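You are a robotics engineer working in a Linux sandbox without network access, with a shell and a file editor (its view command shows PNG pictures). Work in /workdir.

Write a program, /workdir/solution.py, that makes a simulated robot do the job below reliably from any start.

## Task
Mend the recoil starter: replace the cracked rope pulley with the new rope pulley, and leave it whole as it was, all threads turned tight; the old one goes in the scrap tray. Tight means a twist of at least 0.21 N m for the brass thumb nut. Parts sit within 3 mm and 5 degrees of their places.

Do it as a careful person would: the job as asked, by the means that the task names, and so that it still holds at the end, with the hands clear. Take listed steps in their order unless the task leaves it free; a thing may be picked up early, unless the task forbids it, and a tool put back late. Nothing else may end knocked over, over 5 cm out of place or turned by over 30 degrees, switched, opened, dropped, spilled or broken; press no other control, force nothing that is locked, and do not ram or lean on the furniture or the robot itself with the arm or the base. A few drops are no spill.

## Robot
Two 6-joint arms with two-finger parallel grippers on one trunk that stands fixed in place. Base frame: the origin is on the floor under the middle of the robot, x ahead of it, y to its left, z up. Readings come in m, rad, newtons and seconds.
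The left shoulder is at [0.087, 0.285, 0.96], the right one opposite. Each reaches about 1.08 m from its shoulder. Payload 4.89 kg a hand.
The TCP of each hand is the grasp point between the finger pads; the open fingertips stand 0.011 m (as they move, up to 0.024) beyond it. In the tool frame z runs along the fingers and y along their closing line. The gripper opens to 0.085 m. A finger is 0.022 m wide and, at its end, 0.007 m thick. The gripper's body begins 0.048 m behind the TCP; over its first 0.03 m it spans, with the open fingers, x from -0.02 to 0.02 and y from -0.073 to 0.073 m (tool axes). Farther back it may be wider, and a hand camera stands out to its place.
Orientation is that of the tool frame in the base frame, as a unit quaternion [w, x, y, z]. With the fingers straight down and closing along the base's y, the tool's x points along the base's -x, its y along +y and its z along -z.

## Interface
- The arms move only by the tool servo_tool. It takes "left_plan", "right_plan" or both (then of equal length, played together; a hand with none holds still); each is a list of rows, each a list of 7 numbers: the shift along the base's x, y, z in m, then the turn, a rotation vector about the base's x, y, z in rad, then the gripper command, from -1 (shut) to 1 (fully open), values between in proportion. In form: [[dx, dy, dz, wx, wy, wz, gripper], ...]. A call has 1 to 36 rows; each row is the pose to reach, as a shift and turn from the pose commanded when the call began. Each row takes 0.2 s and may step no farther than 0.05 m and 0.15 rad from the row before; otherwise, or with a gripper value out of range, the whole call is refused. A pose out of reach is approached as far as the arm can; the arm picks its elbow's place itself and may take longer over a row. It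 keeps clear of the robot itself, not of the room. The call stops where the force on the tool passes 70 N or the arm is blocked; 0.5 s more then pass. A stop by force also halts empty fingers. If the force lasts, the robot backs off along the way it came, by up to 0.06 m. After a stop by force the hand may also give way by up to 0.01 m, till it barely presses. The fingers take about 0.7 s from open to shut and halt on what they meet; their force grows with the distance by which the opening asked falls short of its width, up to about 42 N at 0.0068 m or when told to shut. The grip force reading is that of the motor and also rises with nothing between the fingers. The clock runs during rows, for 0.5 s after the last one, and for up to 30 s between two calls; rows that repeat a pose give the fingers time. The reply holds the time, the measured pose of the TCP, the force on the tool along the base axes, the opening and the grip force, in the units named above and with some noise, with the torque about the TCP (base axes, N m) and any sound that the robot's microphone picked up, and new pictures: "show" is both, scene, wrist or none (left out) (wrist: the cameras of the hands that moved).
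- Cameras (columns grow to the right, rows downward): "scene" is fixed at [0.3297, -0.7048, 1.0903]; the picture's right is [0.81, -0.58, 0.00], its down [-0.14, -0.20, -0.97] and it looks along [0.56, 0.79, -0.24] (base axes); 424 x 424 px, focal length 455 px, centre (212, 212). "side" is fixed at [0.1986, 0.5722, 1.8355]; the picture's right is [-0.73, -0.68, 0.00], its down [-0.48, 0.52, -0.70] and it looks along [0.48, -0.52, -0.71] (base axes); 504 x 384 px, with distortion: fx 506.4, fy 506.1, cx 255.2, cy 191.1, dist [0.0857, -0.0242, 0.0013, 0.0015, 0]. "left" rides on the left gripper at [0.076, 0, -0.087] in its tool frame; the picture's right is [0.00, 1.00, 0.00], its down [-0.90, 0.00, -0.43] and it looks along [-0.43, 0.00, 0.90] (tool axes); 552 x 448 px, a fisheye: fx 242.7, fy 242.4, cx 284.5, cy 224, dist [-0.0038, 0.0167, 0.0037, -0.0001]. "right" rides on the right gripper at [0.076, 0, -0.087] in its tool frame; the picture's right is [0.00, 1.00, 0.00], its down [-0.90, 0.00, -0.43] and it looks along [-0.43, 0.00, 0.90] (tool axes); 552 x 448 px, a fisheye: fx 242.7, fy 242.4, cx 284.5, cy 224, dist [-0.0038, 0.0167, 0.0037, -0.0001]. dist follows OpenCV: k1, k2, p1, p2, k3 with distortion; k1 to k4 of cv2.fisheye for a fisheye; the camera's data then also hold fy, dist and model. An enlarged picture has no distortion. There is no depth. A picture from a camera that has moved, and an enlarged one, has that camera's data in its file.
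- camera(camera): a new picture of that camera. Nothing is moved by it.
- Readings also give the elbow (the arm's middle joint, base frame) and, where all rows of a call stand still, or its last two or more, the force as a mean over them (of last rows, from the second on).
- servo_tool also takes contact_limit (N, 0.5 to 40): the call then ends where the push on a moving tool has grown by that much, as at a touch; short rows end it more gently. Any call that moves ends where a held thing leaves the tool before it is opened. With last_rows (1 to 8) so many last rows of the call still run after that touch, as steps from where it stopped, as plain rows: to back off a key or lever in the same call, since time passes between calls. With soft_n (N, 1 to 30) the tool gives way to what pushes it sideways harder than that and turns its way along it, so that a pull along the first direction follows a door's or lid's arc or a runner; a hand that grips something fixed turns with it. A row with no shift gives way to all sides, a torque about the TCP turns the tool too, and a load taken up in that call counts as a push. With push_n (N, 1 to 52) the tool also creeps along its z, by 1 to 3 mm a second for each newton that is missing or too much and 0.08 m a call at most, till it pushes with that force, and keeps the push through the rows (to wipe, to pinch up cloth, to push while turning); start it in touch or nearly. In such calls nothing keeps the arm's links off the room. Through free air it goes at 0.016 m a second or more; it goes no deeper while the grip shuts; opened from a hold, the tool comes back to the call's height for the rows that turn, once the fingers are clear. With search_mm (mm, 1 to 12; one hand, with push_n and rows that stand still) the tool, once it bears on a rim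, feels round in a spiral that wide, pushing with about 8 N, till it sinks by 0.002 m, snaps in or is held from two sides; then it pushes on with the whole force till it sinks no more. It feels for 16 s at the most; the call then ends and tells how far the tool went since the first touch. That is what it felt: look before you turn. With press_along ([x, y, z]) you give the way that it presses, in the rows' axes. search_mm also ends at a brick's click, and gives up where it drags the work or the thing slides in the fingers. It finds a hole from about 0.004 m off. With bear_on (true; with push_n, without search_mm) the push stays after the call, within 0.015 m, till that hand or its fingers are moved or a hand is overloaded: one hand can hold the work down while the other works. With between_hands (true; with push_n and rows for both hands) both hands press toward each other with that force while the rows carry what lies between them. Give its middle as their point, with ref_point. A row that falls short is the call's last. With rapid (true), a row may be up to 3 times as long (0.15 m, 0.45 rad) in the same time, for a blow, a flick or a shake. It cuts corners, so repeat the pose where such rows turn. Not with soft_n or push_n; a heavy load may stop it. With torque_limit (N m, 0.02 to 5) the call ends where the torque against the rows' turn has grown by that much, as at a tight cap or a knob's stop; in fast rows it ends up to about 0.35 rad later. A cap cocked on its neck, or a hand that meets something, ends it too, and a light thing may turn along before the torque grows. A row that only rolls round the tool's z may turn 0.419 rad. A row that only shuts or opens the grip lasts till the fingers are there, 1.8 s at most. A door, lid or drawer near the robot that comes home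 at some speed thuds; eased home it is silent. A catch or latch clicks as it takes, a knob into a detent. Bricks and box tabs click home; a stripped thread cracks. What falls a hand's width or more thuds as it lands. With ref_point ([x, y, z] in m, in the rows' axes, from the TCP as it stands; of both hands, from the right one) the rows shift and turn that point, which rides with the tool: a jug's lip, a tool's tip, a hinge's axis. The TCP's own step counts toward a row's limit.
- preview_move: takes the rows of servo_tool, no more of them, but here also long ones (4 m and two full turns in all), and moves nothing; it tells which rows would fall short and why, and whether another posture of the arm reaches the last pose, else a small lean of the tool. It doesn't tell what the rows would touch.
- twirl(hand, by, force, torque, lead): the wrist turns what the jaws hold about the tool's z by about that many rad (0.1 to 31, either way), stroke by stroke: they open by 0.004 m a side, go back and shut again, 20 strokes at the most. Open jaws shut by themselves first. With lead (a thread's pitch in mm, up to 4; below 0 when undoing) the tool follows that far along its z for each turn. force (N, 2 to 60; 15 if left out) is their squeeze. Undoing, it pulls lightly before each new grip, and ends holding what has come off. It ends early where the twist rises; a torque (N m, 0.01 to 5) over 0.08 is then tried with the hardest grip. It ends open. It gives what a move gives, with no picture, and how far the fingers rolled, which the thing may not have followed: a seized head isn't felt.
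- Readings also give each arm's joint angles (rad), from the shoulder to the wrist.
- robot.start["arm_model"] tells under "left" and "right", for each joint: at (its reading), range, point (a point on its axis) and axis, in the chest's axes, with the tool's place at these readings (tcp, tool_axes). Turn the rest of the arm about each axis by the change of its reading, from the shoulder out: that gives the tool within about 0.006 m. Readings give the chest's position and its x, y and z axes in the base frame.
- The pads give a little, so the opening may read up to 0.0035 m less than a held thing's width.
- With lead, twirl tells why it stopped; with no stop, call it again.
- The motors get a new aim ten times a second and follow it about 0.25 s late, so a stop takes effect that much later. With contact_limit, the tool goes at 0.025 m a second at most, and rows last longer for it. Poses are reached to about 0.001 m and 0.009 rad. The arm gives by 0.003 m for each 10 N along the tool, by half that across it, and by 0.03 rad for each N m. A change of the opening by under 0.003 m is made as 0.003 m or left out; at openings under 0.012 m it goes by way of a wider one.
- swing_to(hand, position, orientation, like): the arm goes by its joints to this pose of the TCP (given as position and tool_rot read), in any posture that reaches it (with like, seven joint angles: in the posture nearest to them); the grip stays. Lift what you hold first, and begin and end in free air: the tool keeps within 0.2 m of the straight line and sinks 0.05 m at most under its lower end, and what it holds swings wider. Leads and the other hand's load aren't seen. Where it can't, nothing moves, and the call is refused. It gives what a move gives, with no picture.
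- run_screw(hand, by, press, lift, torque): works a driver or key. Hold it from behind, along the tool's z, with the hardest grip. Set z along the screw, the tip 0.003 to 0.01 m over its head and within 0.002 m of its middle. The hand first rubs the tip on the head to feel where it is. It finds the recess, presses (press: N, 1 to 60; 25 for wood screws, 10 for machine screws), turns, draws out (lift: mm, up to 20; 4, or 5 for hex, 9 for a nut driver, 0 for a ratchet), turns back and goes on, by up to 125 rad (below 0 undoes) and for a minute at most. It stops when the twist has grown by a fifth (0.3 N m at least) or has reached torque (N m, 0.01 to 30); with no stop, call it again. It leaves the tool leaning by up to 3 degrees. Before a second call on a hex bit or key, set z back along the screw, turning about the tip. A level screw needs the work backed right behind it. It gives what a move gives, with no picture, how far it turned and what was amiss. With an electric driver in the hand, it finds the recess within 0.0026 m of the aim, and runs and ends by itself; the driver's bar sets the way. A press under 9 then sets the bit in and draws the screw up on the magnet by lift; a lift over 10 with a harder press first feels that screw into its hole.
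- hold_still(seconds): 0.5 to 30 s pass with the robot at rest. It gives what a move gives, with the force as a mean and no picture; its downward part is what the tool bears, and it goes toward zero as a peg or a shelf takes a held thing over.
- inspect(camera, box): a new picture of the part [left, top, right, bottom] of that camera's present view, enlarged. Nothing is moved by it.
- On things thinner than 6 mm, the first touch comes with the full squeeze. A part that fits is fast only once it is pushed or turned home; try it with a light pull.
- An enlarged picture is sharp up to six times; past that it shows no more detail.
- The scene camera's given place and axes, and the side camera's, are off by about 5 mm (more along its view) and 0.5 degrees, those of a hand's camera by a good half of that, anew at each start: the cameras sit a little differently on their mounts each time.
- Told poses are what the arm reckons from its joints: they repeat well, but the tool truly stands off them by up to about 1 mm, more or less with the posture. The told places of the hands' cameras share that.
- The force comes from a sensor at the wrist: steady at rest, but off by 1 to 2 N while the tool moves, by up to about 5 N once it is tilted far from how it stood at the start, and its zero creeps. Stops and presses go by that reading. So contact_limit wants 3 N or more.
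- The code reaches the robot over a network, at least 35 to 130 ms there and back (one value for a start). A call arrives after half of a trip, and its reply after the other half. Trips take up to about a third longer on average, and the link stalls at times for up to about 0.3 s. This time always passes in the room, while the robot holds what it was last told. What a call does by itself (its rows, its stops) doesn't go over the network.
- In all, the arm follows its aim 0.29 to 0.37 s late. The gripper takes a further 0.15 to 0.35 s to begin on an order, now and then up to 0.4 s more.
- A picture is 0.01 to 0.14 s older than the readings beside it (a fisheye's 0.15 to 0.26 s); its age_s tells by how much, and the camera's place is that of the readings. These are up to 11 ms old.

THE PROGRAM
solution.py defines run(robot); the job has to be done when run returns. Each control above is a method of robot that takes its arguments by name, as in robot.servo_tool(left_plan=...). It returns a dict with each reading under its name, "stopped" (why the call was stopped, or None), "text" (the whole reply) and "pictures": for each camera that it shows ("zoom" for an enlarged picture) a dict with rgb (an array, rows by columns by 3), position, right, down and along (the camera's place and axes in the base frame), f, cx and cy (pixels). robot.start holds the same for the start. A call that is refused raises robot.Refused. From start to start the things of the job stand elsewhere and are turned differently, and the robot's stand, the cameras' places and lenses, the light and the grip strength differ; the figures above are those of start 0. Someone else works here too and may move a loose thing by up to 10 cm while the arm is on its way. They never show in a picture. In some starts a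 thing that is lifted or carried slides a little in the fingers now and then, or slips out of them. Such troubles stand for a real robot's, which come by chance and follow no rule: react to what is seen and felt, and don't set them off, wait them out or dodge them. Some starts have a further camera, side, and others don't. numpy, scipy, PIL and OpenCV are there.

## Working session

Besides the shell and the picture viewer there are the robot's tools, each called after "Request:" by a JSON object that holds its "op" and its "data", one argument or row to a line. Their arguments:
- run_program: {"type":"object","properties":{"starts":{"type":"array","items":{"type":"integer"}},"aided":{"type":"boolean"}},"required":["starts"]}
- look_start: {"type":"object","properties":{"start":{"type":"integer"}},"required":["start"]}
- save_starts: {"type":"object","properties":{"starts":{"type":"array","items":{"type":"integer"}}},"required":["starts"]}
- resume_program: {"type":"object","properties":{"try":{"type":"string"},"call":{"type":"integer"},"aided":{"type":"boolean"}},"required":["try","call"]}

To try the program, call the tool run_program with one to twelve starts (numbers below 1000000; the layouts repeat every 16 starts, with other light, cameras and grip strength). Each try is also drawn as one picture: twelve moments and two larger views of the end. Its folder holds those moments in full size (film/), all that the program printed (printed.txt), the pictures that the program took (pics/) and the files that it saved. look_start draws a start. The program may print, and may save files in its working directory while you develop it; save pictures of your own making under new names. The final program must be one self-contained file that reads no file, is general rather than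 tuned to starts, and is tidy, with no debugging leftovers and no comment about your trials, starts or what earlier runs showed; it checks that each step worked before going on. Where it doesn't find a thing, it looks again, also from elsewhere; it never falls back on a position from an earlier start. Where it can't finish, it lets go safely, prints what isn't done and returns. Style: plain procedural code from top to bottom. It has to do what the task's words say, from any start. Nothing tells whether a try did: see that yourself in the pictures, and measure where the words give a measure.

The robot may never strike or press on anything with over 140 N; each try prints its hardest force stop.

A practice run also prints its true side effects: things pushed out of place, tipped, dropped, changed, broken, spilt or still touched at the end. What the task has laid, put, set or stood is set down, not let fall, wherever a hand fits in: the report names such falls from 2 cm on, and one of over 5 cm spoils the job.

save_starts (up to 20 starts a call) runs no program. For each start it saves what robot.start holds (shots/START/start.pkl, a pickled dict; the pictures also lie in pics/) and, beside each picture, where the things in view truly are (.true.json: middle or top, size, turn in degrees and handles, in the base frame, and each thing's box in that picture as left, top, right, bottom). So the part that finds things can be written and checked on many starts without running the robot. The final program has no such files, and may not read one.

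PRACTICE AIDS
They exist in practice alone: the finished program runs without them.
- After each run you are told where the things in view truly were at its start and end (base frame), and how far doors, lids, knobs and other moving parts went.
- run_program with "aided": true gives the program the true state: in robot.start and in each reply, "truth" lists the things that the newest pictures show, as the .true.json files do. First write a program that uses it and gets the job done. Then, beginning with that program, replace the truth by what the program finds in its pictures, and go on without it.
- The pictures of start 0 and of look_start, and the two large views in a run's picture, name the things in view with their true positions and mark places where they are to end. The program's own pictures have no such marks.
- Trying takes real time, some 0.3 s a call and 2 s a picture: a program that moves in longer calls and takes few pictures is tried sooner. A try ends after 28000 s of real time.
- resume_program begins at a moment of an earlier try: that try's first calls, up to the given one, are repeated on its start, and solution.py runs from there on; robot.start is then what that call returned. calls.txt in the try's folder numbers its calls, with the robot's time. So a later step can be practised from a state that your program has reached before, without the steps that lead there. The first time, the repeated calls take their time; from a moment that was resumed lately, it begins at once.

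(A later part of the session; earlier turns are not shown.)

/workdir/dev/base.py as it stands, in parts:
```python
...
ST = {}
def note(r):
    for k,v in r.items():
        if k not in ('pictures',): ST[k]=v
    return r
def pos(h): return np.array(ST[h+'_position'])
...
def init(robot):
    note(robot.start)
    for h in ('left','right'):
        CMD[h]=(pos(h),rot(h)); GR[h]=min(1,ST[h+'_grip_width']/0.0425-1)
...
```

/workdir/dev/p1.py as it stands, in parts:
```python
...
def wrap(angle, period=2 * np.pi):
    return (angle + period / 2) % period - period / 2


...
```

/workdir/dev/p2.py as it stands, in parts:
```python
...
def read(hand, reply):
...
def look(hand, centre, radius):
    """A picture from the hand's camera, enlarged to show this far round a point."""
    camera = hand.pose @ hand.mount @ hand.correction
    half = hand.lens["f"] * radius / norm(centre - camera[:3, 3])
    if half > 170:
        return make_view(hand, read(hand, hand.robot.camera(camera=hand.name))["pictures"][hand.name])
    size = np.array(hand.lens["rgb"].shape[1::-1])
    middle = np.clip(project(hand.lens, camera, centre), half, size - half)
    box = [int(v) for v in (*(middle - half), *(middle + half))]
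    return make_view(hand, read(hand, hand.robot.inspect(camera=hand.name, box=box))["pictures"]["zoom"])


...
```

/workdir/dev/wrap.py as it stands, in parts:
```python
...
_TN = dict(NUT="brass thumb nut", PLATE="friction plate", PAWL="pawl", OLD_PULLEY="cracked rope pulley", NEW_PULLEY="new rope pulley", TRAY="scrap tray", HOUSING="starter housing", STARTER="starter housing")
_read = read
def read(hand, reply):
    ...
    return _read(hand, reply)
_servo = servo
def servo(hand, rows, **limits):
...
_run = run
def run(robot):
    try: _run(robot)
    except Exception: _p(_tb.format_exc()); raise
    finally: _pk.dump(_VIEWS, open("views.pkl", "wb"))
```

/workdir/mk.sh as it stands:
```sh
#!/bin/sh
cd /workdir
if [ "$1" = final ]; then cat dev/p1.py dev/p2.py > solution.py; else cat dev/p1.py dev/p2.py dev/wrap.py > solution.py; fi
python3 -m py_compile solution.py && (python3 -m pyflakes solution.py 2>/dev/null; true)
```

```bash
cd /workdir; python3 - <<'EOF'
s=open('/workdir/dev/p2.py').read()
s=s.replace('read(hand, hand.robot.camera(camera=hand.name))["pictures"]','hand.robot.camera(camera=hand.name)["pictures"]')
s=s.replace('read(hand, hand.robot.inspect(camera=hand.name, box=box))["pictures"]','hand.robot.inspect(camera=hand.name, box=box)["pictures"]')
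open('/workdir/dev/p2.py','w').write(s)
s=open('/workdir/dev/wrap.py').read()
a=s.index('_read = read'); b=s.index('_servo = servo')
s=s[:a]+'''class _Spy:
    def __init__(self, robot): self._r = robot
    def __getattr__(self, k):
        f = getattr(self._r, k)
        if k in ("start", "Refused"): return f
        def g(**kw):
            reply = f(**kw); _S["n"] += 1; _S["t"] = reply.get("time_s", _S["t"]); _S["reply"] = reply
            if reply.get("truth"): _S["truth"] = reply["truth"]
            return reply
        return g
'''+s[b:]
s=s.replace('n=-2,','n=0,').replace('try: _run(robot)','try: _run(_Spy(robot))')
open('/workdir/dev/wrap.py','w').write(s)
EOF
./mk.sh
```

```text
(no output)
```

Request:
{"op": "run_program", "data": {
  "starts": [0],
  "aided": true
}}

```text
start 0: the program ran to its end; ended at 544 s after 335 calls; force stops 0; side effects: none; picture: runs/015_start0/film.png
truly, at the start (base frame, m): new rope pulley middle [0.928, -0.298, 0.766], turned -67.0 degrees; pawl middle [0.864, 0.126, 0.802], turned 28.0 degrees; pawl middle [0.846, 0.154, 0.802], turned -152.0 degrees; friction plate middle [0.855, 0.14, 0.816], turned -90.0 degrees; brass thumb nut middle [0.855, 0.14, 0.83], turned -90.0 degrees; cracked rope pulley middle [0.855, 0.14, 0.786], turned -90.0 degrees; scrap top [0.806, -0.07, 0.75], turned 59.0 degrees; scrap tray middle [0.806, -0.07, 0.759], turned 59.0 degrees; starter housing middle [0.855, 0.14, 0.789], turned -90.0 degrees
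truly, at the end (base frame, m): new rope pulley middle [0.928, -0.298, 0.766], turned -67.0 degrees; pawl middle [0.842, 0.365, 0.745], turned -89.0 degrees; pawl middle [0.922, 0.314, 0.745], turned -90.0 degrees; friction plate middle [0.787, 0.297, 0.747], turned -90.0 degrees; brass thumb nut middle [0.856, 0.298, 0.747], turned -104.0 degrees; cracked rope pulley middle [0.808, -0.078, 0.77], turned -40.0 degrees; scrap top [0.806, -0.07, 0.75], turned 59.0 degrees
fit the new pulley: the right hand cannot get there.
fit the new pulley: the right hand cannot get there.
fit the new pulley: the right hand cannot get there.
fit the new pulley: the right hand cannot get there.
fit the new pulley: the right hand cannot get there.
fit the new pulley: the right hand cannot get there.
Not done: fit the new pulley; fit the first pawl; fit the second pawl; fit the friction plate; fit and tighten the thumb nut
```

```bash
cd /workdir; cut -c1-190 runs/015_start0/log.txt | sed -n '1,62p'; echo ...; grep -n -v "^ *[0-9]* *[0-9.]* *\. " runs/015_start0/log.txt | sed -n '30,200p' | cut -c1-170 | grep -v "close_on\|lower_onto" | head -90
```

```text
  0    0.0 > persist  find the parts 
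  0    0.0  > search left starter 
  1    2.6   . l (769.6 200.2 1000.3 y0.1 t11.4) w85.1 F [-0.3, 0.4, 0.3] Tz 0.0 j0.13   
  2    2.6   locate STARTER guess (850.0 200.0 750.0 y-0.0 t0.0) -> (853.8 139.9 746.3 y-0.3 t0.0) s0.83 true (855 140 746 y-90 t0)
  2    2.6  > calibrate left starter   
  3    6.7   . l (853.3 140.7 886.3 y0.1 t0.4) w85.1 F [0.1, -0.6, 0.3] Tz 0.02 j0.18   
  4    6.7   locate STARTER guess (853.8 139.9 746.3 y-0.3 t0.0) -> (854.0 140.3 746.3 y-0.3 t0.0) s0.89 true (855 140 746 y-90 t0)
  5    8.6   . l (853.7 140.5 886.3 y-80.5 t0.1) w85.1 F [-0.2, 0.0, 0.4] Tz 0.01 j-1.23   
  6    9.9   . l (853.7 140.5 886.4 y-79.9 t0.7) w85.1 F [-0.2, -0.1, 0.6] Tz 0.0 j-1.21   
  7    9.9   locate STARTER guess (854.0 140.3 746.3 y-0.3 t0.0) -> (855.3 140.4 746.3 y-0.6 t0.0) s0.88 true (855 140 746 y-90 t0)
  8   12.4   . l (853.7 140.6 886.4 y80.5 t1.0) w85.1 F [0.4, 0.3, 1.2] Tz 0.01 j1.59   
  9   13.8   . l (852.8 140.5 886.3 y80.5 t0.6) w85.1 F [0.7, 0.3, 0.5] Tz 0.0 j1.58   
 10   13.8   locate STARTER guess (854.0 140.3 746.3 y-0.3 t0.0) -> (853.8 138.9 746.3 y-0.6 t0.0) s0.88 true (855 140 746 y-90 t0)
 11   15.7   . l (853.1 140.5 886.6 y-0.3 t0.5) w85.1 F [0.6, 0.6, 0.2] Tz 0.0 j0.17   
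 12   17.1   . l (853.0 140.6 886.0 y0.1 t0.5) w85.1 F [0.3, 0.2, 0.7] Tz 0.0 j0.18   
 13   17.1   locate STARTER guess (854.0 140.3 746.3 y-0.3 t0.0) -> (854.0 140.2 746.3 y-0.5 t0.0) s0.90 true (855 140 746 y-90 t0)
 14   19.6   . l (853.0 140.5 886.1 y0.1 t0.3) w0.0 F [0.5, 0.3, 0.2] Tz 0.0 j0.18   
 15   20.9   . l (854.6 139.4 883.0 y0.1 t0.4) w0.0 F [0.5, 0.5, 0.9] Tz 0.02 j0.18   
 16   24.9   . l (855.1 139.5 862.3 y0.1 t0.2) w0.0 F [0.3, 0.1, 2.0] Tz 0.01 j0.18 {'contact_limit': 3.0} stopped in row 17 (left hand): the force on the tool changed by as much as was aske
 17   26.5   . l (854.6 139.5 886.9 y0.1 t0.2) w0.0 F [0.1, 0.2, 0.0] Tz 0.0 j0.18   
 17   26.5  > map_bench 
 18   28.9   . r (744.8 -210.4 995.9 y-0.1 t11.4) w85.1 F [-0.6, 0.4, 0.1] Tz 0.01 j0.12   
 20   30.9   . l (855.1 139.3 967.5 y0.1 t0.2) w0.0 F [0.4, 0.3, 0.6] Tz 0.0 j0.18   
 21   32.8   . l (744.2 139.8 995.6 y0.1 t11.6) w0.0 F [0.5, 0.0, 0.6] Tz 0.0 j0.22   
 22   32.8  > search right scrap tray 
 23   34.9   . r (769.8 -99.7 995.9 y-0.1 t11.4) w85.1 F [-0.1, 0.1, -0.5] Tz 0.02 j0.26   
 24   34.9   locate TRAY guess (850.0 -100.0 746.0 y-0.0 t0.0) -> (803.6 -70.6 746.0 y59.3 t0.0) s0.93 true (806 -70 746 y59 t0)
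 24   34.9  > search right new pulley 
 25   37.0   . r (769.7 -150.2 996.4 y-0.1 t11.7) w85.1 F [0.4, 0.5, 0.2] Tz 0.01 j0.20   
 26   37.0   locate NEW_PULLEY guess (850.0 -150.0 746.0 y-0.0 t0.0) -> (929.9 -297.9 743.3 y22.7 t0.0) s0.62 true (928 -298 746 y-67 t0)
 27   39.5  . r (769.8 -150.2 1049.7 y-0.1 t11.7) w85.1 F [0.2, 1.2, -0.2] Tz -0.02 j0.20   
 28   42.8  . r (510.1 -420.2 1049.9 y0.3 t0.2) w85.1 F [0.2, 0.4, -0.9] Tz -0.01 j-0.31   
 28   42.8 > persist  take off the thumb nut 
 28   42.8  > reach_for left thumb nut
 29   44.5   . l (744.5 140.0 995.5 y0.1 t11.5) w44.2 F [0.0, -0.1, 0.1] Tz 0.0 j0.22   
 30   46.5   . l (854.8 139.6 909.2 y0.0 t0.1) w44.2 F [0.9, 0.7, 0.0] Tz 0.01 j0.18   
 31   46.5   locate NUT guess (854.7 139.5 823.0 y-0.4 t0.0) -> (855.1 139.5 821.3 y3.4 t0.0) s0.72 true (855 140 823 y-90 t0)
 32   48.2   . l (854.9 139.6 893.1 y0.0 t0.1) w44.2 F [0.7, -0.1, 0.1] Tz 0.01 j0.18   
 33   51.4   . l (855.6 139.1 847.5 y0.0 t0.1) w44.2 F [0.9, -0.1, 0.7] Tz 0.01 j0.18 {'contact_limit': 3.0}  
 34   51.4   locate NUT guess (855.1 139.5 821.3 y3.4 t0.0) -> (853.1 139.3 824.8 y2.3 t0.0) s0.59 true (855 140 823 y-90 t0)
 35   52.9   . l (853.4 139.5 851.7 y0.0 t0.1) w44.2 F [0.7, 0.5, -0.1] Tz 0.0 j0.18   
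 36   54.2   . l (852.9 138.7 850.5 y0.0 t0.5) w44.2 F [1.2, 0.5, 0.7] Tz 0.0 j0.18   
 37   55.6   . l (853.1 139.5 851.7 y-0.0 t0.4) w44.2 F [0.8, -0.2, 0.2] Tz 0.0 j0.18   
 38   57.9  . l (852.7 139.8 851.5 y-175.4 t0.5) w44.2 F [0.1, 0.1, -0.2] Tz 0.01 j-2.88   
 39   59.2  . l (853.5 139.0 851.5 y-175.3 t0.3) w44.2 F [0.4, 0.4, 0.3] Tz 0.01 j-2.88   
 40   60.6  . l (852.7 139.8 851.5 y-175.3 t0.3) w44.2 F [0.3, 0.1, 0.3] Tz 0.01 j-2.88   
 41   61.9  . l (853.4 139.3 850.5 y-175.8 t0.3) w44.2 F [0.0, 0.3, 0.3] Tz 0.01 j-2.89   
 42   63.3  . l (852.9 138.9 851.4 y-175.3 t0.3) w44.2 F [-0.2, -0.4, 0.0] Tz 0.0 j-2.88   
 42   63.3  > close_on left thumb nut 
 43   65.7   . l (852.7 139.0 851.2 y-175.3 t0.5) w28.2 F [-0.2, -0.4, 0.4] Tz 0.0 j-2.88   
 44   69.4  . l (854.0 139.0 852.2 y154.7 t0.6) w27.2 F [4.5, -1.2, 0.7] Tz -0.03 j2.88   
 45   70.9  . l (854.0 139.0 852.2 y155.0 t0.5) w27.2 F [0.9, -0.4, 0.7] Tz 0.02 j2.89 {'contact_limit': 4.0} stopped in row 5 (left hand): the force on the tool changed by as much as was as
 46   72.5  . l (854.0 139.0 852.2 y155.0 t0.5) w38.4 F [0.5, -0.5, 0.9] Tz 0.0 j2.88   
 47   76.2  . l (853.7 139.1 852.1 y-175.5 t0.5) w38.4 F [0.6, 0.4, 0.4] Tz -0.01 j-2.88   
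 48   77.5  . l (854.9 139.5 852.4 y-175.4 t0.2) w38.4 F [0.6, -0.2, 0.4] Tz 0.0 j-2.88   
 48   77.5  > close_on left thumb nut 
 49   79.7   . l (854.6 139.2 852.8 y-175.4 t0.2) w27.2 F [-1.1, -2.7, 1.2] Tz 0.02 j-2.88   
 50   83.5  . l (854.8 139.0 853.7 y154.6 t0.1) w27.2 F [-1.7, -2.3, -0.6] Tz -0.01 j2.88   
 51   84.8  . l (854.7 139.0 853.7 y154.6 t0.2) w27.2 F [-0.9, -0.4, -0.4] Tz 0.03 j2.88 {'contact_limit': 4.0} stopped in row 4 (left hand): the force on the tool changed by as much as was 
 52   86.4  . l (854.7 139.0 853.7 y154.6 t0.2) w38.4 F [0.0, 0.1, 0.4] Tz 0.0 j2.88   
 53   90.1  . l (854.8 140.2 853.7 y-175.4 t0.3) w38.4 F [0.4, 0.3, 0.1] Tz 0.0 j-2.88   
 54   91.5  . l (855.1 138.5 853.6 y-175.3 t0.3) w38.4 F [0.8, 0.5, 0.3] Tz 0.0 j-2.88   
...
115: 98  185.2 > persist  take off the friction plate  friction plate 
116: 98  185.2  > reach_for left friction plate 
120:102  190.6   locate PLATE guess (854.7 139.5 809.0 y-0.4 t0.0) -> (854.3 139.9 809.0 y-0.5 t0.0) s0.84 true (855 140 809 y-90 t0)
126:108  199.3   locate PLATE guess (854.3 139.9 809.0 y-0.5 t0.0) -> (854.4 139.7 809.0 y-0.0 t0.0) s0.69 true (855 140 809 y-90 t0)
130:110  203.4  > park  left
134:113  207.1    locate PLATE guess (786.2 297.5 838.1 y0.1 t0.0) -> (786.7 298.1 838.1 y0.0 t0.0) s0.82 true (787 298 838 y-90 t0)
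138:116  215.4   > release left
141:119  218.7    locate PLATE guess (787.2 297.3 739.9 y0.0 t0.0) -> (787.4 297.1 739.9 y-0.7 t0.0) s0.81 true (787 297 740 y-90 t0)
142:119  218.7 > persist  take off the first pawl  pawl 
143:119  218.7  > reach_for left pawl 
147:123  224.5   locate PAWL guess (845.6 153.6 797.0 y-152.4 t0.0) -> (845.7 153.1 794.7 y-152.5 t2.1) s0.94 true (845 154 797 y-152 t0)
153:129  233.2   locate PAWL guess (845.7 153.1 794.7 y-152.5 t2.1) -> (845.5 153.6 796.3 y-152.0 t2.1) s0.84 true (845 154 797 y-152 t0)
160:134  241.1  > park  left
164:137  245.4    locate PAWL guess (922.4 314.0 838.1 y-90.0 t0.2) -> (923.0 314.2 838.1 y-89.8 t0.2) s0.76 true (923 314 838 y-90 t2)
168:140  253.9   > release left
171:143  257.2    locate PAWL guess (922.8 313.4 739.6 y-89.7 t0.0) -> (921.8 314.3 739.6 y-90.6 t0.0) s0.92 true (922 314 740 y-90 t0)
172:143  257.2 > persist  take off the second pawl  pawl 
173:143  257.2  > reach_for left pawl 
178:148  264.4   locate PAWL guess (863.9 125.3 797.0 y27.6 t0.0) -> (863.9 126.2 797.0 y27.6 t0.0) s0.93 true (864 126 797 y28 t0)
182:152  270.4   locate PAWL guess (863.9 126.2 797.0 y27.6 t0.0) -> (863.8 125.6 797.0 y27.2 t0.0) s0.88 true (864 126 797 y28 t0)
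189:157  278.5  > park  left
194:161  284.4    locate PAWL guess (842.3 365.9 838.2 y-90.1 t0.2) -> (842.3 366.0 837.0 y-89.5 t3.1) s0.83 true (842 366 838 y-89 t0)
198:164  292.8   > release left
201:167  296.0    locate PAWL guess (842.8 365.2 739.1 y-89.5 t0.0) -> (842.0 365.3 739.1 y-89.7 t0.0) s0.89 true (842 365 740 y-89 t0)
202:167  296.0 > persist  lay the cracked pulley in the tray 
203:167  296.0  > reach_for left cracked pulley 
207:171  301.9   locate OLD_PULLEY guess (854.7 139.5 766.0 y-0.4 t0.0) -> (854.8 140.2 766.0 y-0.3 t0.0) s0.81 true (855 140 766 y-90 t0)
212:176  309.2   locate OLD_PULLEY guess (854.8 140.2 766.0 y-0.3 t0.0) -> (854.7 139.9 766.0 y-50.4 t0.0) s0.54 true (855 140 766 y-90 t0)
218:181  318.9  locate TRAY guess (803.6 -70.6 746.0 y59.3 t0.0) -> (807.1 -77.9 745.0 y-30.1 t5.4) s0.76 true (806 -70 746 y59 t0)
220:182  318.9   locate OLD_PULLEY guess (803.2 -70.8 837.3 y-0.1 t0.5) -> (803.6 -70.6 837.3 y49.9 t0.5) s0.81 true (804 -70 837 y-40 t0)
224:185  327.2  > release left
227:188  330.7   locate OLD_PULLEY guess (807.5 -78.3 750.2 y49.9 t0.0) -> (807.5 -78.1 750.2 y49.8 t0.0) s0.92 true (808 -78 750 y-40 t0)
228:189  330.7  locate TRAY guess (807.1 -77.9 745.0 y-30.1 t5.4) -> (806.5 -70.8 743.7 y57.7 t2.0) s0.84 true (806 -70 746 y59 t0)
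229:189  330.7 > persist  fit the new pulley 
230:189  330.7  > hand_over  new pulley right left
231:189  330.7   > map_bench 
237:196  344.1   > reach_for right new pulley 
238:196  344.1    > calibrate right new pulley   
240:198  346.9     locate NEW_PULLEY guess (929.9 -297.9 743.3 y22.7 t0.0) -> (929.0 -297.3 744.0 y22.7 t0.0) s0.90 true (928 -298 746 y-67 t0)
243:201  349.9     locate NEW_PULLEY guess (929.0 -297.3 744.0 y22.7 t0.0) -> (929.6 -299.3 744.0 y22.7 t0.0) s0.85 true (928 -298 746 y-67 t0)
246:204  353.1     locate NEW_PULLEY guess (929.0 -297.3 744.0 y22.7 t0.0) -> (926.5 -299.7 744.0 y22.7 t0.0) s0.82 true (928 -298 746 y-67 t0)
249:207  355.2     locate NEW_PULLEY guess (929.0 -297.3 744.0 y22.7 t0.0) -> (926.6 -299.6 744.0 y22.7 t0.0) s0.82 true (928 -298 746 y-67 t0)
253:210  358.8     ! TROUBLE calibrate the right hand cannot get there
254:210  358.8    ! TROUBLE reach_for the right hand cannot get there
255:210  358.8   ! TROUBLE hand_over the right hand cannot get there
256:210  358.8  > free_hands 
259:212  361.7  > hand_over  new pulley right left
260:212  361.7   > map_bench 
267:220  379.0   > reach_for right new pulley 
268:220  379.0    > calibrate right new pulley   
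270:222  381.7     locate NEW_PULLEY guess (928.0 -298.6 745.0 y22.7 t0.0) -> (929.0 -297.1 743.9 y22.7 t0.0) s0.89 true (928 -298 746 y-67 t0)
273:225  384.8     locate NEW_PULLEY guess (929.0 -297.1 743.9 y22.7 t0.0) -> (929.4 -299.3 743.9 y22.7 t0.0) s0.85 true (928 -298 746 y-67 t0)
276:228  387.9     locate NEW_PULLEY guess (929.0 -297.1 743.9 y22.7 t0.0) -> (926.5 -299.7 743.9 y22.7 t0.0) s0.85 true (928 -298 746 y-67 t0)
279:231  390.0     locate NEW_PULLEY guess (929.0 -297.1 743.9 y22.7 t0.0) -> (926.4 -299.6 743.9 y22.7 t0.0) s0.86 true (928 -298 746 y-67 t0)
283:234  393.4     ! TROUBLE calibrate the right hand cannot get there
284:234  393.4    ! TROUBLE reach_for the right hand cannot get there
285:234  393.4   ! TROUBLE hand_over the right hand cannot get there
286:234  393.4  > free_hands 
289:236  396.3  > hand_over  new pulley right left
290:236  396.3   > map_bench 
297:244  413.6   > reach_for right new pulley 
298:244  413.6    > calibrate right new pulley   
300:246  416.3     locate NEW_PULLEY guess (927.8 -298.6 745.2 y22.5 t0.0) -> (928.9 -297.2 743.9 y22.7 t0.0) s0.89 true (928 -298 746 y-67 t0)
303:249  419.4     locate NEW_PULLEY guess (928.9 -297.2 743.9 y22.7 t0.0) -> (929.3 -299.4 743.9 y22.7 t0.0) s0.86 true (928 -298 746 y-67 t0)
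306:252  422.5     locate NEW_PULLEY guess (928.9 -297.2 743.9 y22.7 t0.0) -> (926.4 -299.7 743.9 y22.7 t0.0) s0.83 true (928 -298 746 y-67 t0)
309:255  424.6     locate NEW_PULLEY guess (928.9 -297.2 743.9 y22.7 t0.0) -> (926.5 -299.7 743.9 y22.7 t0.0) s0.81 true (928 -298 746 y-67 t0)
313:258  428.1     ! TROUBLE calibrate the right hand cannot get there
314:258  428.1    ! TROUBLE reach_for the right hand cannot get there
315:258  428.1   ! TROUBLE hand_over the right hand cannot get there
316:258  428.1  > free_hands 
319:260  430.7  > hand_over  new pulley right left
320:260  430.7   > map_bench 
327:268  448.0   > reach_for right new pulley 
328:268  448.0    > calibrate right new pulley   
330:270  450.7     locate NEW_PULLEY guess (927.8 -298.7 741.1 y22.7 t0.1) -> (929.0 -297.0 743.8 y22.7 t0.1) s0.87 true (928 -298 746 y-67 t0)
333:273  453.9     locate NEW_PULLEY guess (929.0 -297.0 743.8 y22.7 t0.1) -> (929.6 -299.2 743.8 y22.7 t0.1) s0.85 true (928 -298 746 y-67 t0)
336:276  457.0     locate NEW_PULLEY guess (929.0 -297.0 743.8 y22.7 t0.1) -> (926.5 -299.8 743.8 y22.7 t0.1) s0.84 true (928 -298 746 y-67 t0)
339:279  459.1     locate NEW_PULLEY guess (929.0 -297.0 743.8 y22.7 t0.1) -> (926.4 -299.9 743.8 y22.8 t0.1) s0.84 true (928 -298 746 y-67 t0)
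343:282  462.7     ! TROUBLE calibrate the right hand cannot get there
344:282  462.7    ! TROUBLE reach_for the right hand cannot get there
345:282  462.7   ! TROUBLE hand_over the right hand cannot get there
346:282  462.7  > free_hands 
349:284  465.8  > hand_over  new pulley right left
350:284  465.8   > map_bench 
357:292  482.9   > reach_for right new pulley 
358:292  482.9    > calibrate right new pulley   
360:294  485.6     locate NEW_PULLEY guess (927.8 -298.6 740.7 y22.6 t0.0) -> (929.0 -297.1 743.9 y22.7 t0.0) s0.90 true (928 -298 746 y-67 t0)
363:297  488.7     locate NEW_PULLEY guess (929.0 -297.1 743.9 y22.7 t0.0) -> (929.7 -299.3 743.9 y22.7 t0.0) s0.85 true (928 -298 746 y-67 t0)
366:300  491.8     locate NEW_PULLEY guess (929.0 -297.1 743.9 y22.7 t0.0) -> (926.4 -299.6 743.9 y22.7 t0.0) s0.85 true (928 -298 746 y-67 t0)
369:303  493.9     locate NEW_PULLEY guess (929.0 -297.1 743.9 y22.7 t0.0) -> (926.6 -299.8 743.9 y22.7 t0.0) s0.84 true (928 -298 746 y-67 t0)
```

```bash
cd /workdir; sed -n '246,256p' runs/015_start0/log.txt | cut -c1-220; sed -n '62,114p' runs/015_start0/log.txt | cut -c1-130 | tail -32
cat > dev/e6.py <<'EOF'
def run(robot):
    init(robot); h='left'
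    def st(rr,**kw):
        r=note(robot.servo_tool(left_plan=[[*map(float,q),0,0,0,1.0] for q in rr],**kw)); return pos(h)*1000
    c=np.array([0.855,0.14,0.88]); d=c-pos(h); n=12
    st([d*k/n for k in range(1,n+1)]+[d]*3); cmd=c*1000
    f=open('log.txt','w')
    for ax in (1,0):
        for k in range(32):
            s=np.zeros(3); s[ax]=0.00015 if k<16 else -0.00015; cmd=cmd+s*1000; p=st([s,s])
            print(np.round(cmd-c*1000,2),np.round(p-c*1000,1),ST['left_joint angles'],file=f)
    f.close()
EOF
cat dev/base.py dev/e6.py > solution.py
```

```text
204  353.1     locate NEW_PULLEY guess (929.0 -297.3 744.0 y22.7 t0.0) -> (926.5 -299.7 744.0 y22.7 t0.0) s0.82 true (928 -298 746 y-67 t0)
205  354.2     . r (929.8 -300.4 852.2 y-176.2 t0.7) w85.1 F [0.3, 0.3, -0.3] Tz -0.01 j3.06   
206  355.2     . r (929.3 -301.1 852.1 y-176.2 t0.7) w85.1 F [0.3, 0.1, -0.3] Tz 0.0 j3.06   
207  355.2     locate NEW_PULLEY guess (929.0 -297.3 744.0 y22.7 t0.0) -> (926.6 -299.6 744.0 y22.7 t0.0) s0.82 true (928 -298 746 y-67 t0)
208  356.9     . r (929.3 -301.1 852.1 y-176.7 t0.7) w80.3 F [0.2, -0.5, -0.6] Tz 0.0 j3.06   
209  357.9     . r (929.3 -301.1 852.1 y-176.7 t0.7) w80.3 F [0.1, -0.4, -0.5] Tz 0.0 j3.06   
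210  358.8     . r (929.4 -302.9 851.4 y-176.7 t0.7) w80.3 F [1.1, -0.4, 0.1] Tz -0.02 j3.06   
210  358.8     ! TROUBLE calibrate the right hand cannot get there
210  358.8    ! TROUBLE reach_for the right hand cannot get there
210  358.8   ! TROUBLE hand_over the right hand cannot get there
210  358.8  > free_hands 
 73  131.1  . l (854.4 139.6 855.3 y-175.0 t0.3) w38.4 F [0.2, 0.1, 0.1] Tz -0.01 j-2.87   
 74  132.4  . l (854.4 139.6 855.3 y-175.0 t0.3) w38.4 F [0.3, 0.0, 0.1] Tz -0.01 j-2.87   
 75  133.7  . l (854.9 139.3 855.2 y-175.5 t0.3) w38.4 F [0.6, -0.2, 0.7] Tz 0.01 j-2.88   
 75  133.7  > close_on left thumb nut 
 76  136.2   . l (855.0 139.3 855.1 y-175.5 t0.3) w27.2 F [0.7, -0.4, 0.4] Tz 0.0 j-2.88   
 77  140.0  . l (854.9 139.1 856.5 y154.6 t0.1) w27.2 F [-0.3, 0.2, -2.3] Tz -0.02 j2.88   
 78  141.6  . l (854.9 139.1 856.5 y154.7 t0.0) w27.2 F [-1.2, 0.6, -1.9] Tz -0.01 j2.88 {'contact_limit': 4.0} stopped in row 5 (
 79  143.2  . l (854.9 139.1 856.5 y154.7 t0.0) w38.4 F [-0.3, 0.4, 0.1] Tz 0.02 j2.88   
 80  146.9  . l (854.7 139.2 856.2 y-175.4 t0.1) w38.4 F [0.7, -0.2, 0.6] Tz 0.0 j-2.88   
 80  146.9  > close_on left thumb nut 
 81  149.3   . l (854.8 139.2 856.5 y-175.5 t0.1) w27.2 F [0.5, 0.2, 0.4] Tz 0.0 j-2.88   
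 82  153.1  . l (854.8 139.2 857.8 y154.8 t0.0) w27.2 F [0.9, 0.1, -0.3] Tz -0.03 j2.88   
 83  154.5  . l (854.8 139.2 857.8 y154.8 t0.0) w27.2 F [0.0, -0.1, 0.9] Tz -0.01 j2.88 {'contact_limit': 4.0} stopped in row 4 (l
 84  156.0  . l (854.8 139.2 857.8 y154.8 t0.0) w38.4 F [0.9, 0.1, 0.7] Tz 0.0 j2.88   
 85  159.8  . l (854.6 139.3 857.7 y-175.4 t0.0) w38.4 F [0.0, 0.4, 0.3] Tz 0.01 j-2.88   
 85  159.8  > close_on left thumb nut 
 86  162.2   . l (854.6 139.2 857.8 y-175.4 t0.0) w27.2 F [0.3, 0.0, 0.4] Tz 0.0 j-2.88   
 87  165.9  . l (855.0 139.0 859.5 y154.5 t0.3) w27.2 F [0.6, -0.4, 0.4] Tz 0.01 j2.88   
 88  167.8  . l (855.1 139.0 863.3 y154.5 t0.3) w27.2 F [0.3, 0.1, -0.1] Tz 0.01 j2.87 {'contact_limit': 4.0}  
 88  167.8  > park  left
 89  169.2   . l (855.0 139.2 864.4 y154.5 t0.3) w27.2 F [0.7, 0.3, -0.4] Tz 0.0 j2.87   
 90  171.3   . l (855.2 139.2 864.2 y0.0 t0.4) w27.2 F [0.1, 0.6, -0.7] Tz 0.0 j0.18   
 91  173.5   . l (854.2 298.0 864.7 y-0.0 t0.3) w27.2 F [0.2, 0.5, -0.6] Tz 0.01 j-0.01   
 91  173.5   > lower_onto left  
 92  173.5    locate NUT guess (854.0 297.8 838.5 y175.4 t0.3) -> (852.2 298.4 838.5 y175.0 t0.3) s0.37 true (854 299 837 y-104 t0
 93  175.0    . l (856.6 296.7 864.6 y-0.0 t0.3) w27.2 F [0.1, 0.3, -0.2] Tz 0.01 j-0.01   
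 94  179.9    . l (857.2 297.1 774.8 y-0.0 t0.3) w27.2 F [0.2, 0.1, 0.0] Tz 0.01 j-0.02 {'contact_limit': 3.0}  
 95  181.7    . l (856.0 297.0 768.0 y-0.0 t0.3) w27.2 F [0.4, 0.6, 1.8] Tz 0.01 j-0.01 {'contact_limit': 3.0} stopped in row 6 (l
 95  181.7   > release left
 96  183.4    . l (856.0 297.0 767.9 y-0.0 t0.3) w44.5 F [0.2, 0.6, 1.5] Tz 0.02 j-0.01   
 97  185.2    . l (856.1 297.1 827.7 y-0.0 t0.3) w44.5 F [0.6, 0.2, 0.8] Tz 0.01 j-0.01   
 98  185.2    locate NUT guess (854.0 297.4 741.8 y175.0 t0.0) -> (855.6 297.7 739.4 y165.9 t0.0) s0.83 true (856 298 740 y-104 t0
```

Request:
{"op": "run_program", "data": {
  "starts": [0],
  "aided": true
}}

```text
start 0: the program ran to its end; ended at 77 s after 65 calls; force stops 0; side effects: none; picture: runs/016_start0/film.png
truly, at the start (base frame, m): new rope pulley middle [0.928, -0.298, 0.766], turned -67.0 degrees; pawl middle [0.864, 0.126, 0.802], turned 28.0 degrees; pawl middle [0.846, 0.154, 0.802], turned -152.0 degrees; friction plate middle [0.855, 0.14, 0.816], turned -90.0 degrees; brass thumb nut middle [0.855, 0.14, 0.83], turned -90.0 degrees; cracked rope pulley middle [0.855, 0.14, 0.786], turned -90.0 degrees; scrap top [0.806, -0.07, 0.75], turned 59.0 degrees; scrap tray middle [0.806, -0.07, 0.759], turned 59.0 degrees; starter housing middle [0.855, 0.14, 0.789], turned -90.0 degrees
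truly, at the end (base frame, m): new rope pulley middle [0.928, -0.298, 0.766], turned -67.0 degrees; pawl middle [0.864, 0.126, 0.802], turned 28.0 degrees; pawl middle [0.846, 0.154, 0.802], turned -152.0 degrees; friction plate middle [0.855, 0.14, 0.816], turned -90.0 degrees; brass thumb nut middle [0.855, 0.14, 0.83], turned -90.0 degrees; cracked rope pulley middle [0.855, 0.14, 0.786], turned -90.0 degrees; scrap top [0.806, -0.07, 0.75], turned 59.0 degrees; starter housing middle [0.855, 0.14, 0.789], turned -90.0 degrees; starter board middle [0.855, -0.06, 0.743], turned -90.0 degrees; scrap tray middle [0.806, -0.07, 0.759], turned 59.0 degrees; recoil starter leaflet middle [1.138, 0.017, 0.873], turned -80.0 degrees
```

```bash
cd /workdir; cat runs/016_start0/log.txt | tr -s ' '
```

```text
[0. 0.15 0. ] [-0.5 0.6 0.1] [0.178, 0.96, 0.0, 0.822, 1.782, 1.571, 0.176]
[0. 0.3 0. ] [-0.5 0.6 0.1] [0.178, 0.96, 0.0, 0.822, 1.782, 1.571, 0.176]
[0. 0.45 0. ] [-0.5 0.6 0. ] [0.178, 0.96, 0.0, 0.822, 1.782, 1.571, 0.176]
[0. 0.6 0. ] [-0.5 0.6 0. ] [0.178, 0.96, 0.0, 0.822, 1.782, 1.571, 0.176]
[0. 0.75 0. ] [-0.5 0.6 0. ] [0.178, 0.96, 0.0, 0.822, 1.782, 1.571, 0.176]
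[0. 0.9 0. ] [-0.5 0.6 0.1] [0.178, 0.96, 0.0, 0.822, 1.782, 1.571, 0.176]
[0. 1.05 0. ] [-0.1 1. 0.2] [0.178, 0.96, 0.0, 0.82, 1.78, 1.571, 0.176]
[0. 1.2 0. ] [-0.1 1. 0.2] [0.178, 0.96, 0.0, 0.82, 1.78, 1.571, 0.176]
[0. 1.35 0. ] [-0.1 1. 0.2] [0.178, 0.96, 0.0, 0.82, 1.78, 1.571, 0.176]
[0. 1.5 0. ] [-0.1 1. 0.2] [0.178, 0.96, 0.0, 0.82, 1.78, 1.571, 0.176]
[0. 1.65 0. ] [-0.1 1. 0.2] [0.178, 0.96, 0.0, 0.82, 1.78, 1.571, 0.176]
[0. 1.8 0. ] [-0.6 1.5 0.3] [0.178, 0.956, 0.0, 0.826, 1.784, 1.571, 0.175]
[0. 1.95 0. ] [-0.7 1.4 0.2] [0.178, 0.956, 0.0, 0.826, 1.784, 1.571, 0.175]
[0. 2.1 0. ] [-0.7 1.4 0.3] [0.178, 0.956, 0.0, 0.826, 1.784, 1.571, 0.175]
[0. 2.25 0. ] [-0.6 1.4 0.3] [0.178, 0.956, 0.0, 0.826, 1.784, 1.571, 0.175]
[0. 2.4 0. ] [-0.2 2. 0.4] [0.176, 0.958, 0.0, 0.824, 1.782, 1.571, 0.175]
[0. 2.25 0. ] [-0.2 1.9 0.5] [0.176, 0.958, 0.0, 0.824, 1.782, 1.571, 0.175]
[0. 2.1 0. ] [-0.2 1.9 0.5] [0.176, 0.958, 0.0, 0.824, 1.782, 1.571, 0.175]
[0. 1.95 0. ] [-0.2 1.9 0.5] [0.176, 0.958, 0.0, 0.824, 1.782, 1.571, 0.175]
[0. 1.8 0. ] [-0.2 1.9 0.5] [0.176, 0.958, 0.0, 0.824, 1.782, 1.571, 0.175]
[0. 1.65 0. ] [-0.2 1.9 0.5] [0.176, 0.958, 0.0, 0.824, 1.782, 1.571, 0.175]
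[0. 1.5 0. ] [-0.2 1.9 0.5] [0.176, 0.958, 0.0, 0.824, 1.782, 1.571, 0.175]
[0. 1.35 0. ] [-0.2 1.9 0.5] [0.176, 0.958, 0.0, 0.824, 1.782, 1.571, 0.175]
[0. 1.2 0. ] [-0.8 1.1 0.5] [0.178, 0.956, 0.0, 0.826, 1.784, 1.571, 0.176]
[0. 1.05 0. ] [-0.8 1.1 0.5] [0.178, 0.956, 0.0, 0.826, 1.784, 1.571, 0.176]
[0. 0.9 0. ] [-0.8 1.1 0.5] [0.178, 0.956, 0.0, 0.826, 1.784, 1.571, 0.176]
[0. 0.75 0. ] [-0.2 0.6 0.4] [0.178, 0.96, 0.0, 0.82, 1.78, 1.571, 0.176]
[0. 0.6 0. ] [-0.1 0.6 0.4] [0.178, 0.96, 0.0, 0.82, 1.78, 1.571, 0.176]
[0. 0.45 0. ] [-0.1 0.6 0.4] [0.178, 0.96, 0.0, 0.82, 1.78, 1.571, 0.176]
[0. 0.3 0. ] [-0.1 0.6 0.4] [0.178, 0.96, 0.0, 0.82, 1.78, 1.571, 0.176]
[0. 0.15 0. ] [-0.1 0.6 0.4] [0.178, 0.96, 0.0, 0.82, 1.78, 1.571, 0.176]
[0. 0. 0.] [-0.1 0.6 0.4] [0.178, 0.96, 0.0, 0.82, 1.78, 1.571, 0.176]
[0.15 0. 0. ] [-0.1 0.6 0.4] [0.178, 0.96, 0.0, 0.82, 1.78, 1.571, 0.176]
[0.3 0. 0. ] [-0.1 0.6 0.4] [0.178, 0.96, 0.0, 0.82, 1.78, 1.571, 0.176]
[0.45 0. 0. ] [-0.1 0.6 0.4] [0.178, 0.96, 0.0, 0.82, 1.78, 1.571, 0.176]
[0.6 0. 0. ] [-0.1 0.6 0.4] [0.178, 0.96, 0.0, 0.82, 1.78, 1.571, 0.176]
[0.75 0. 0. ] [-0.1 0.6 0.4] [0.178, 0.96, 0.0, 0.82, 1.78, 1.571, 0.176]
[0.9 0. 0. ] [-0.1 0.6 0.4] [0.178, 0.96, 0.0, 0.82, 1.78, 1.571, 0.176]
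[1.05 0. 0. ] [-0.1 0.6 0.4] [0.178, 0.96, 0.0, 0.82, 1.78, 1.571, 0.176]
[1.2 0. 0. ] [-0.1 0.6 0.4] [0.178, 0.96, 0.0, 0.82, 1.78, 1.571, 0.176]
[1.35 0. 0. ] [0.5 0. 0.7] [0.178, 0.963, 0.0, 0.813, 1.777, 1.571, 0.176]
[1.5 0. 0. ] [0.6 0.1 0.7] [0.178, 0.963, 0.0, 0.813, 1.777, 1.571, 0.176]
[1.65 0. 0. ] [0.6 0.1 0.7] [0.178, 0.963, 0.0, 0.813, 1.777, 1.571, 0.176]
[1.8 0. 0. ] [0.6 0.1 0.7] [0.178, 0.963, 0.0, 0.813, 1.777, 1.571, 0.176]
[1.95 0. 0. ] [0.6 0.1 0.7] [0.178, 0.963, 0.0, 0.813, 1.777, 1.571, 0.176]
[2.1 0. 0. ] [0.6 0.1 0.7] [0.178, 0.963, 0.0, 0.813, 1.777, 1.571, 0.176]
[2.25 0. 0. ] [0.6 0.1 0.7] [0.178, 0.963, 0.0, 0.813, 1.777, 1.571, 0.176]
[2.4 0. 0. ] [0.6 0.1 0.7] [0.178, 0.963, 0.0, 0.813, 1.777, 1.571, 0.176]
[2.25 0. 0. ] [0.6 0.1 0.7] [0.178, 0.963, 0.0, 0.813, 1.777, 1.571, 0.176]
[2.1 0. 0. ] [0.6 0.1 0.7] [0.178, 0.963, 0.0, 0.813, 1.777, 1.571, 0.176]
[1.95 0. 0. ] [0.6 0.1 0.7] [0.178, 0.963, 0.0, 0.813, 1.777, 1.571, 0.176]
[1.8 0. 0. ] [0.6 0.1 0.7] [0.178, 0.963, 0.0, 0.813, 1.777, 1.571, 0.176]
[1.65 0. 0. ] [0.6 0.1 0.7] [0.178, 0.963, 0.0, 0.813, 1.777, 1.571, 0.176]
[1.5 0. 0. ] [0.6 0.1 0.7] [0.178, 0.963, 0.0, 0.813, 1.777, 1.571, 0.176]
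[1.35 0. 0. ] [0.6 0.1 0.7] [0.178, 0.963, 0.0, 0.813, 1.777, 1.571, 0.176]
[1.2 0. 0. ] [0.6 0.1 0.7] [0.178, 0.963, 0.0, 0.813, 1.777, 1.571, 0.176]
[1.05 0. 0. ] [0.6 0.1 0.7] [0.178, 0.963, 0.0, 0.813, 1.777, 1.571, 0.176]
[0.9 0. 0. ] [0.6 0.1 0.7] [0.178, 0.963, 0.0, 0.813, 1.777, 1.571, 0.176]
[0.75 0. 0. ] [0. 0.6 0.6] [0.178, 0.96, 0.0, 0.82, 1.78, 1.571, 0.176]
[0.6 0. 0. ] [0. 0.6 0.5] [0.178, 0.96, 0.0, 0.82, 1.78, 1.571, 0.176]
[0.45 0. 0. ] [0. 0.6 0.6] [0.178, 0.96, 0.0, 0.82, 1.78, 1.571, 0.176]
[0.3 0. 0. ] [0. 0.6 0.6] [0.178, 0.96, 0.0, 0.82, 1.78, 1.571, 0.176]
[0.15 0. 0. ] [0. 0.6 0.5] [0.178, 0.96, 0.0, 0.82, 1.78, 1.571, 0.176]
[0. 0. 0.] [0. 0.6 0.6] [0.178, 0.96, 0.0, 0.82, 1.78, 1.571, 0.176]
```

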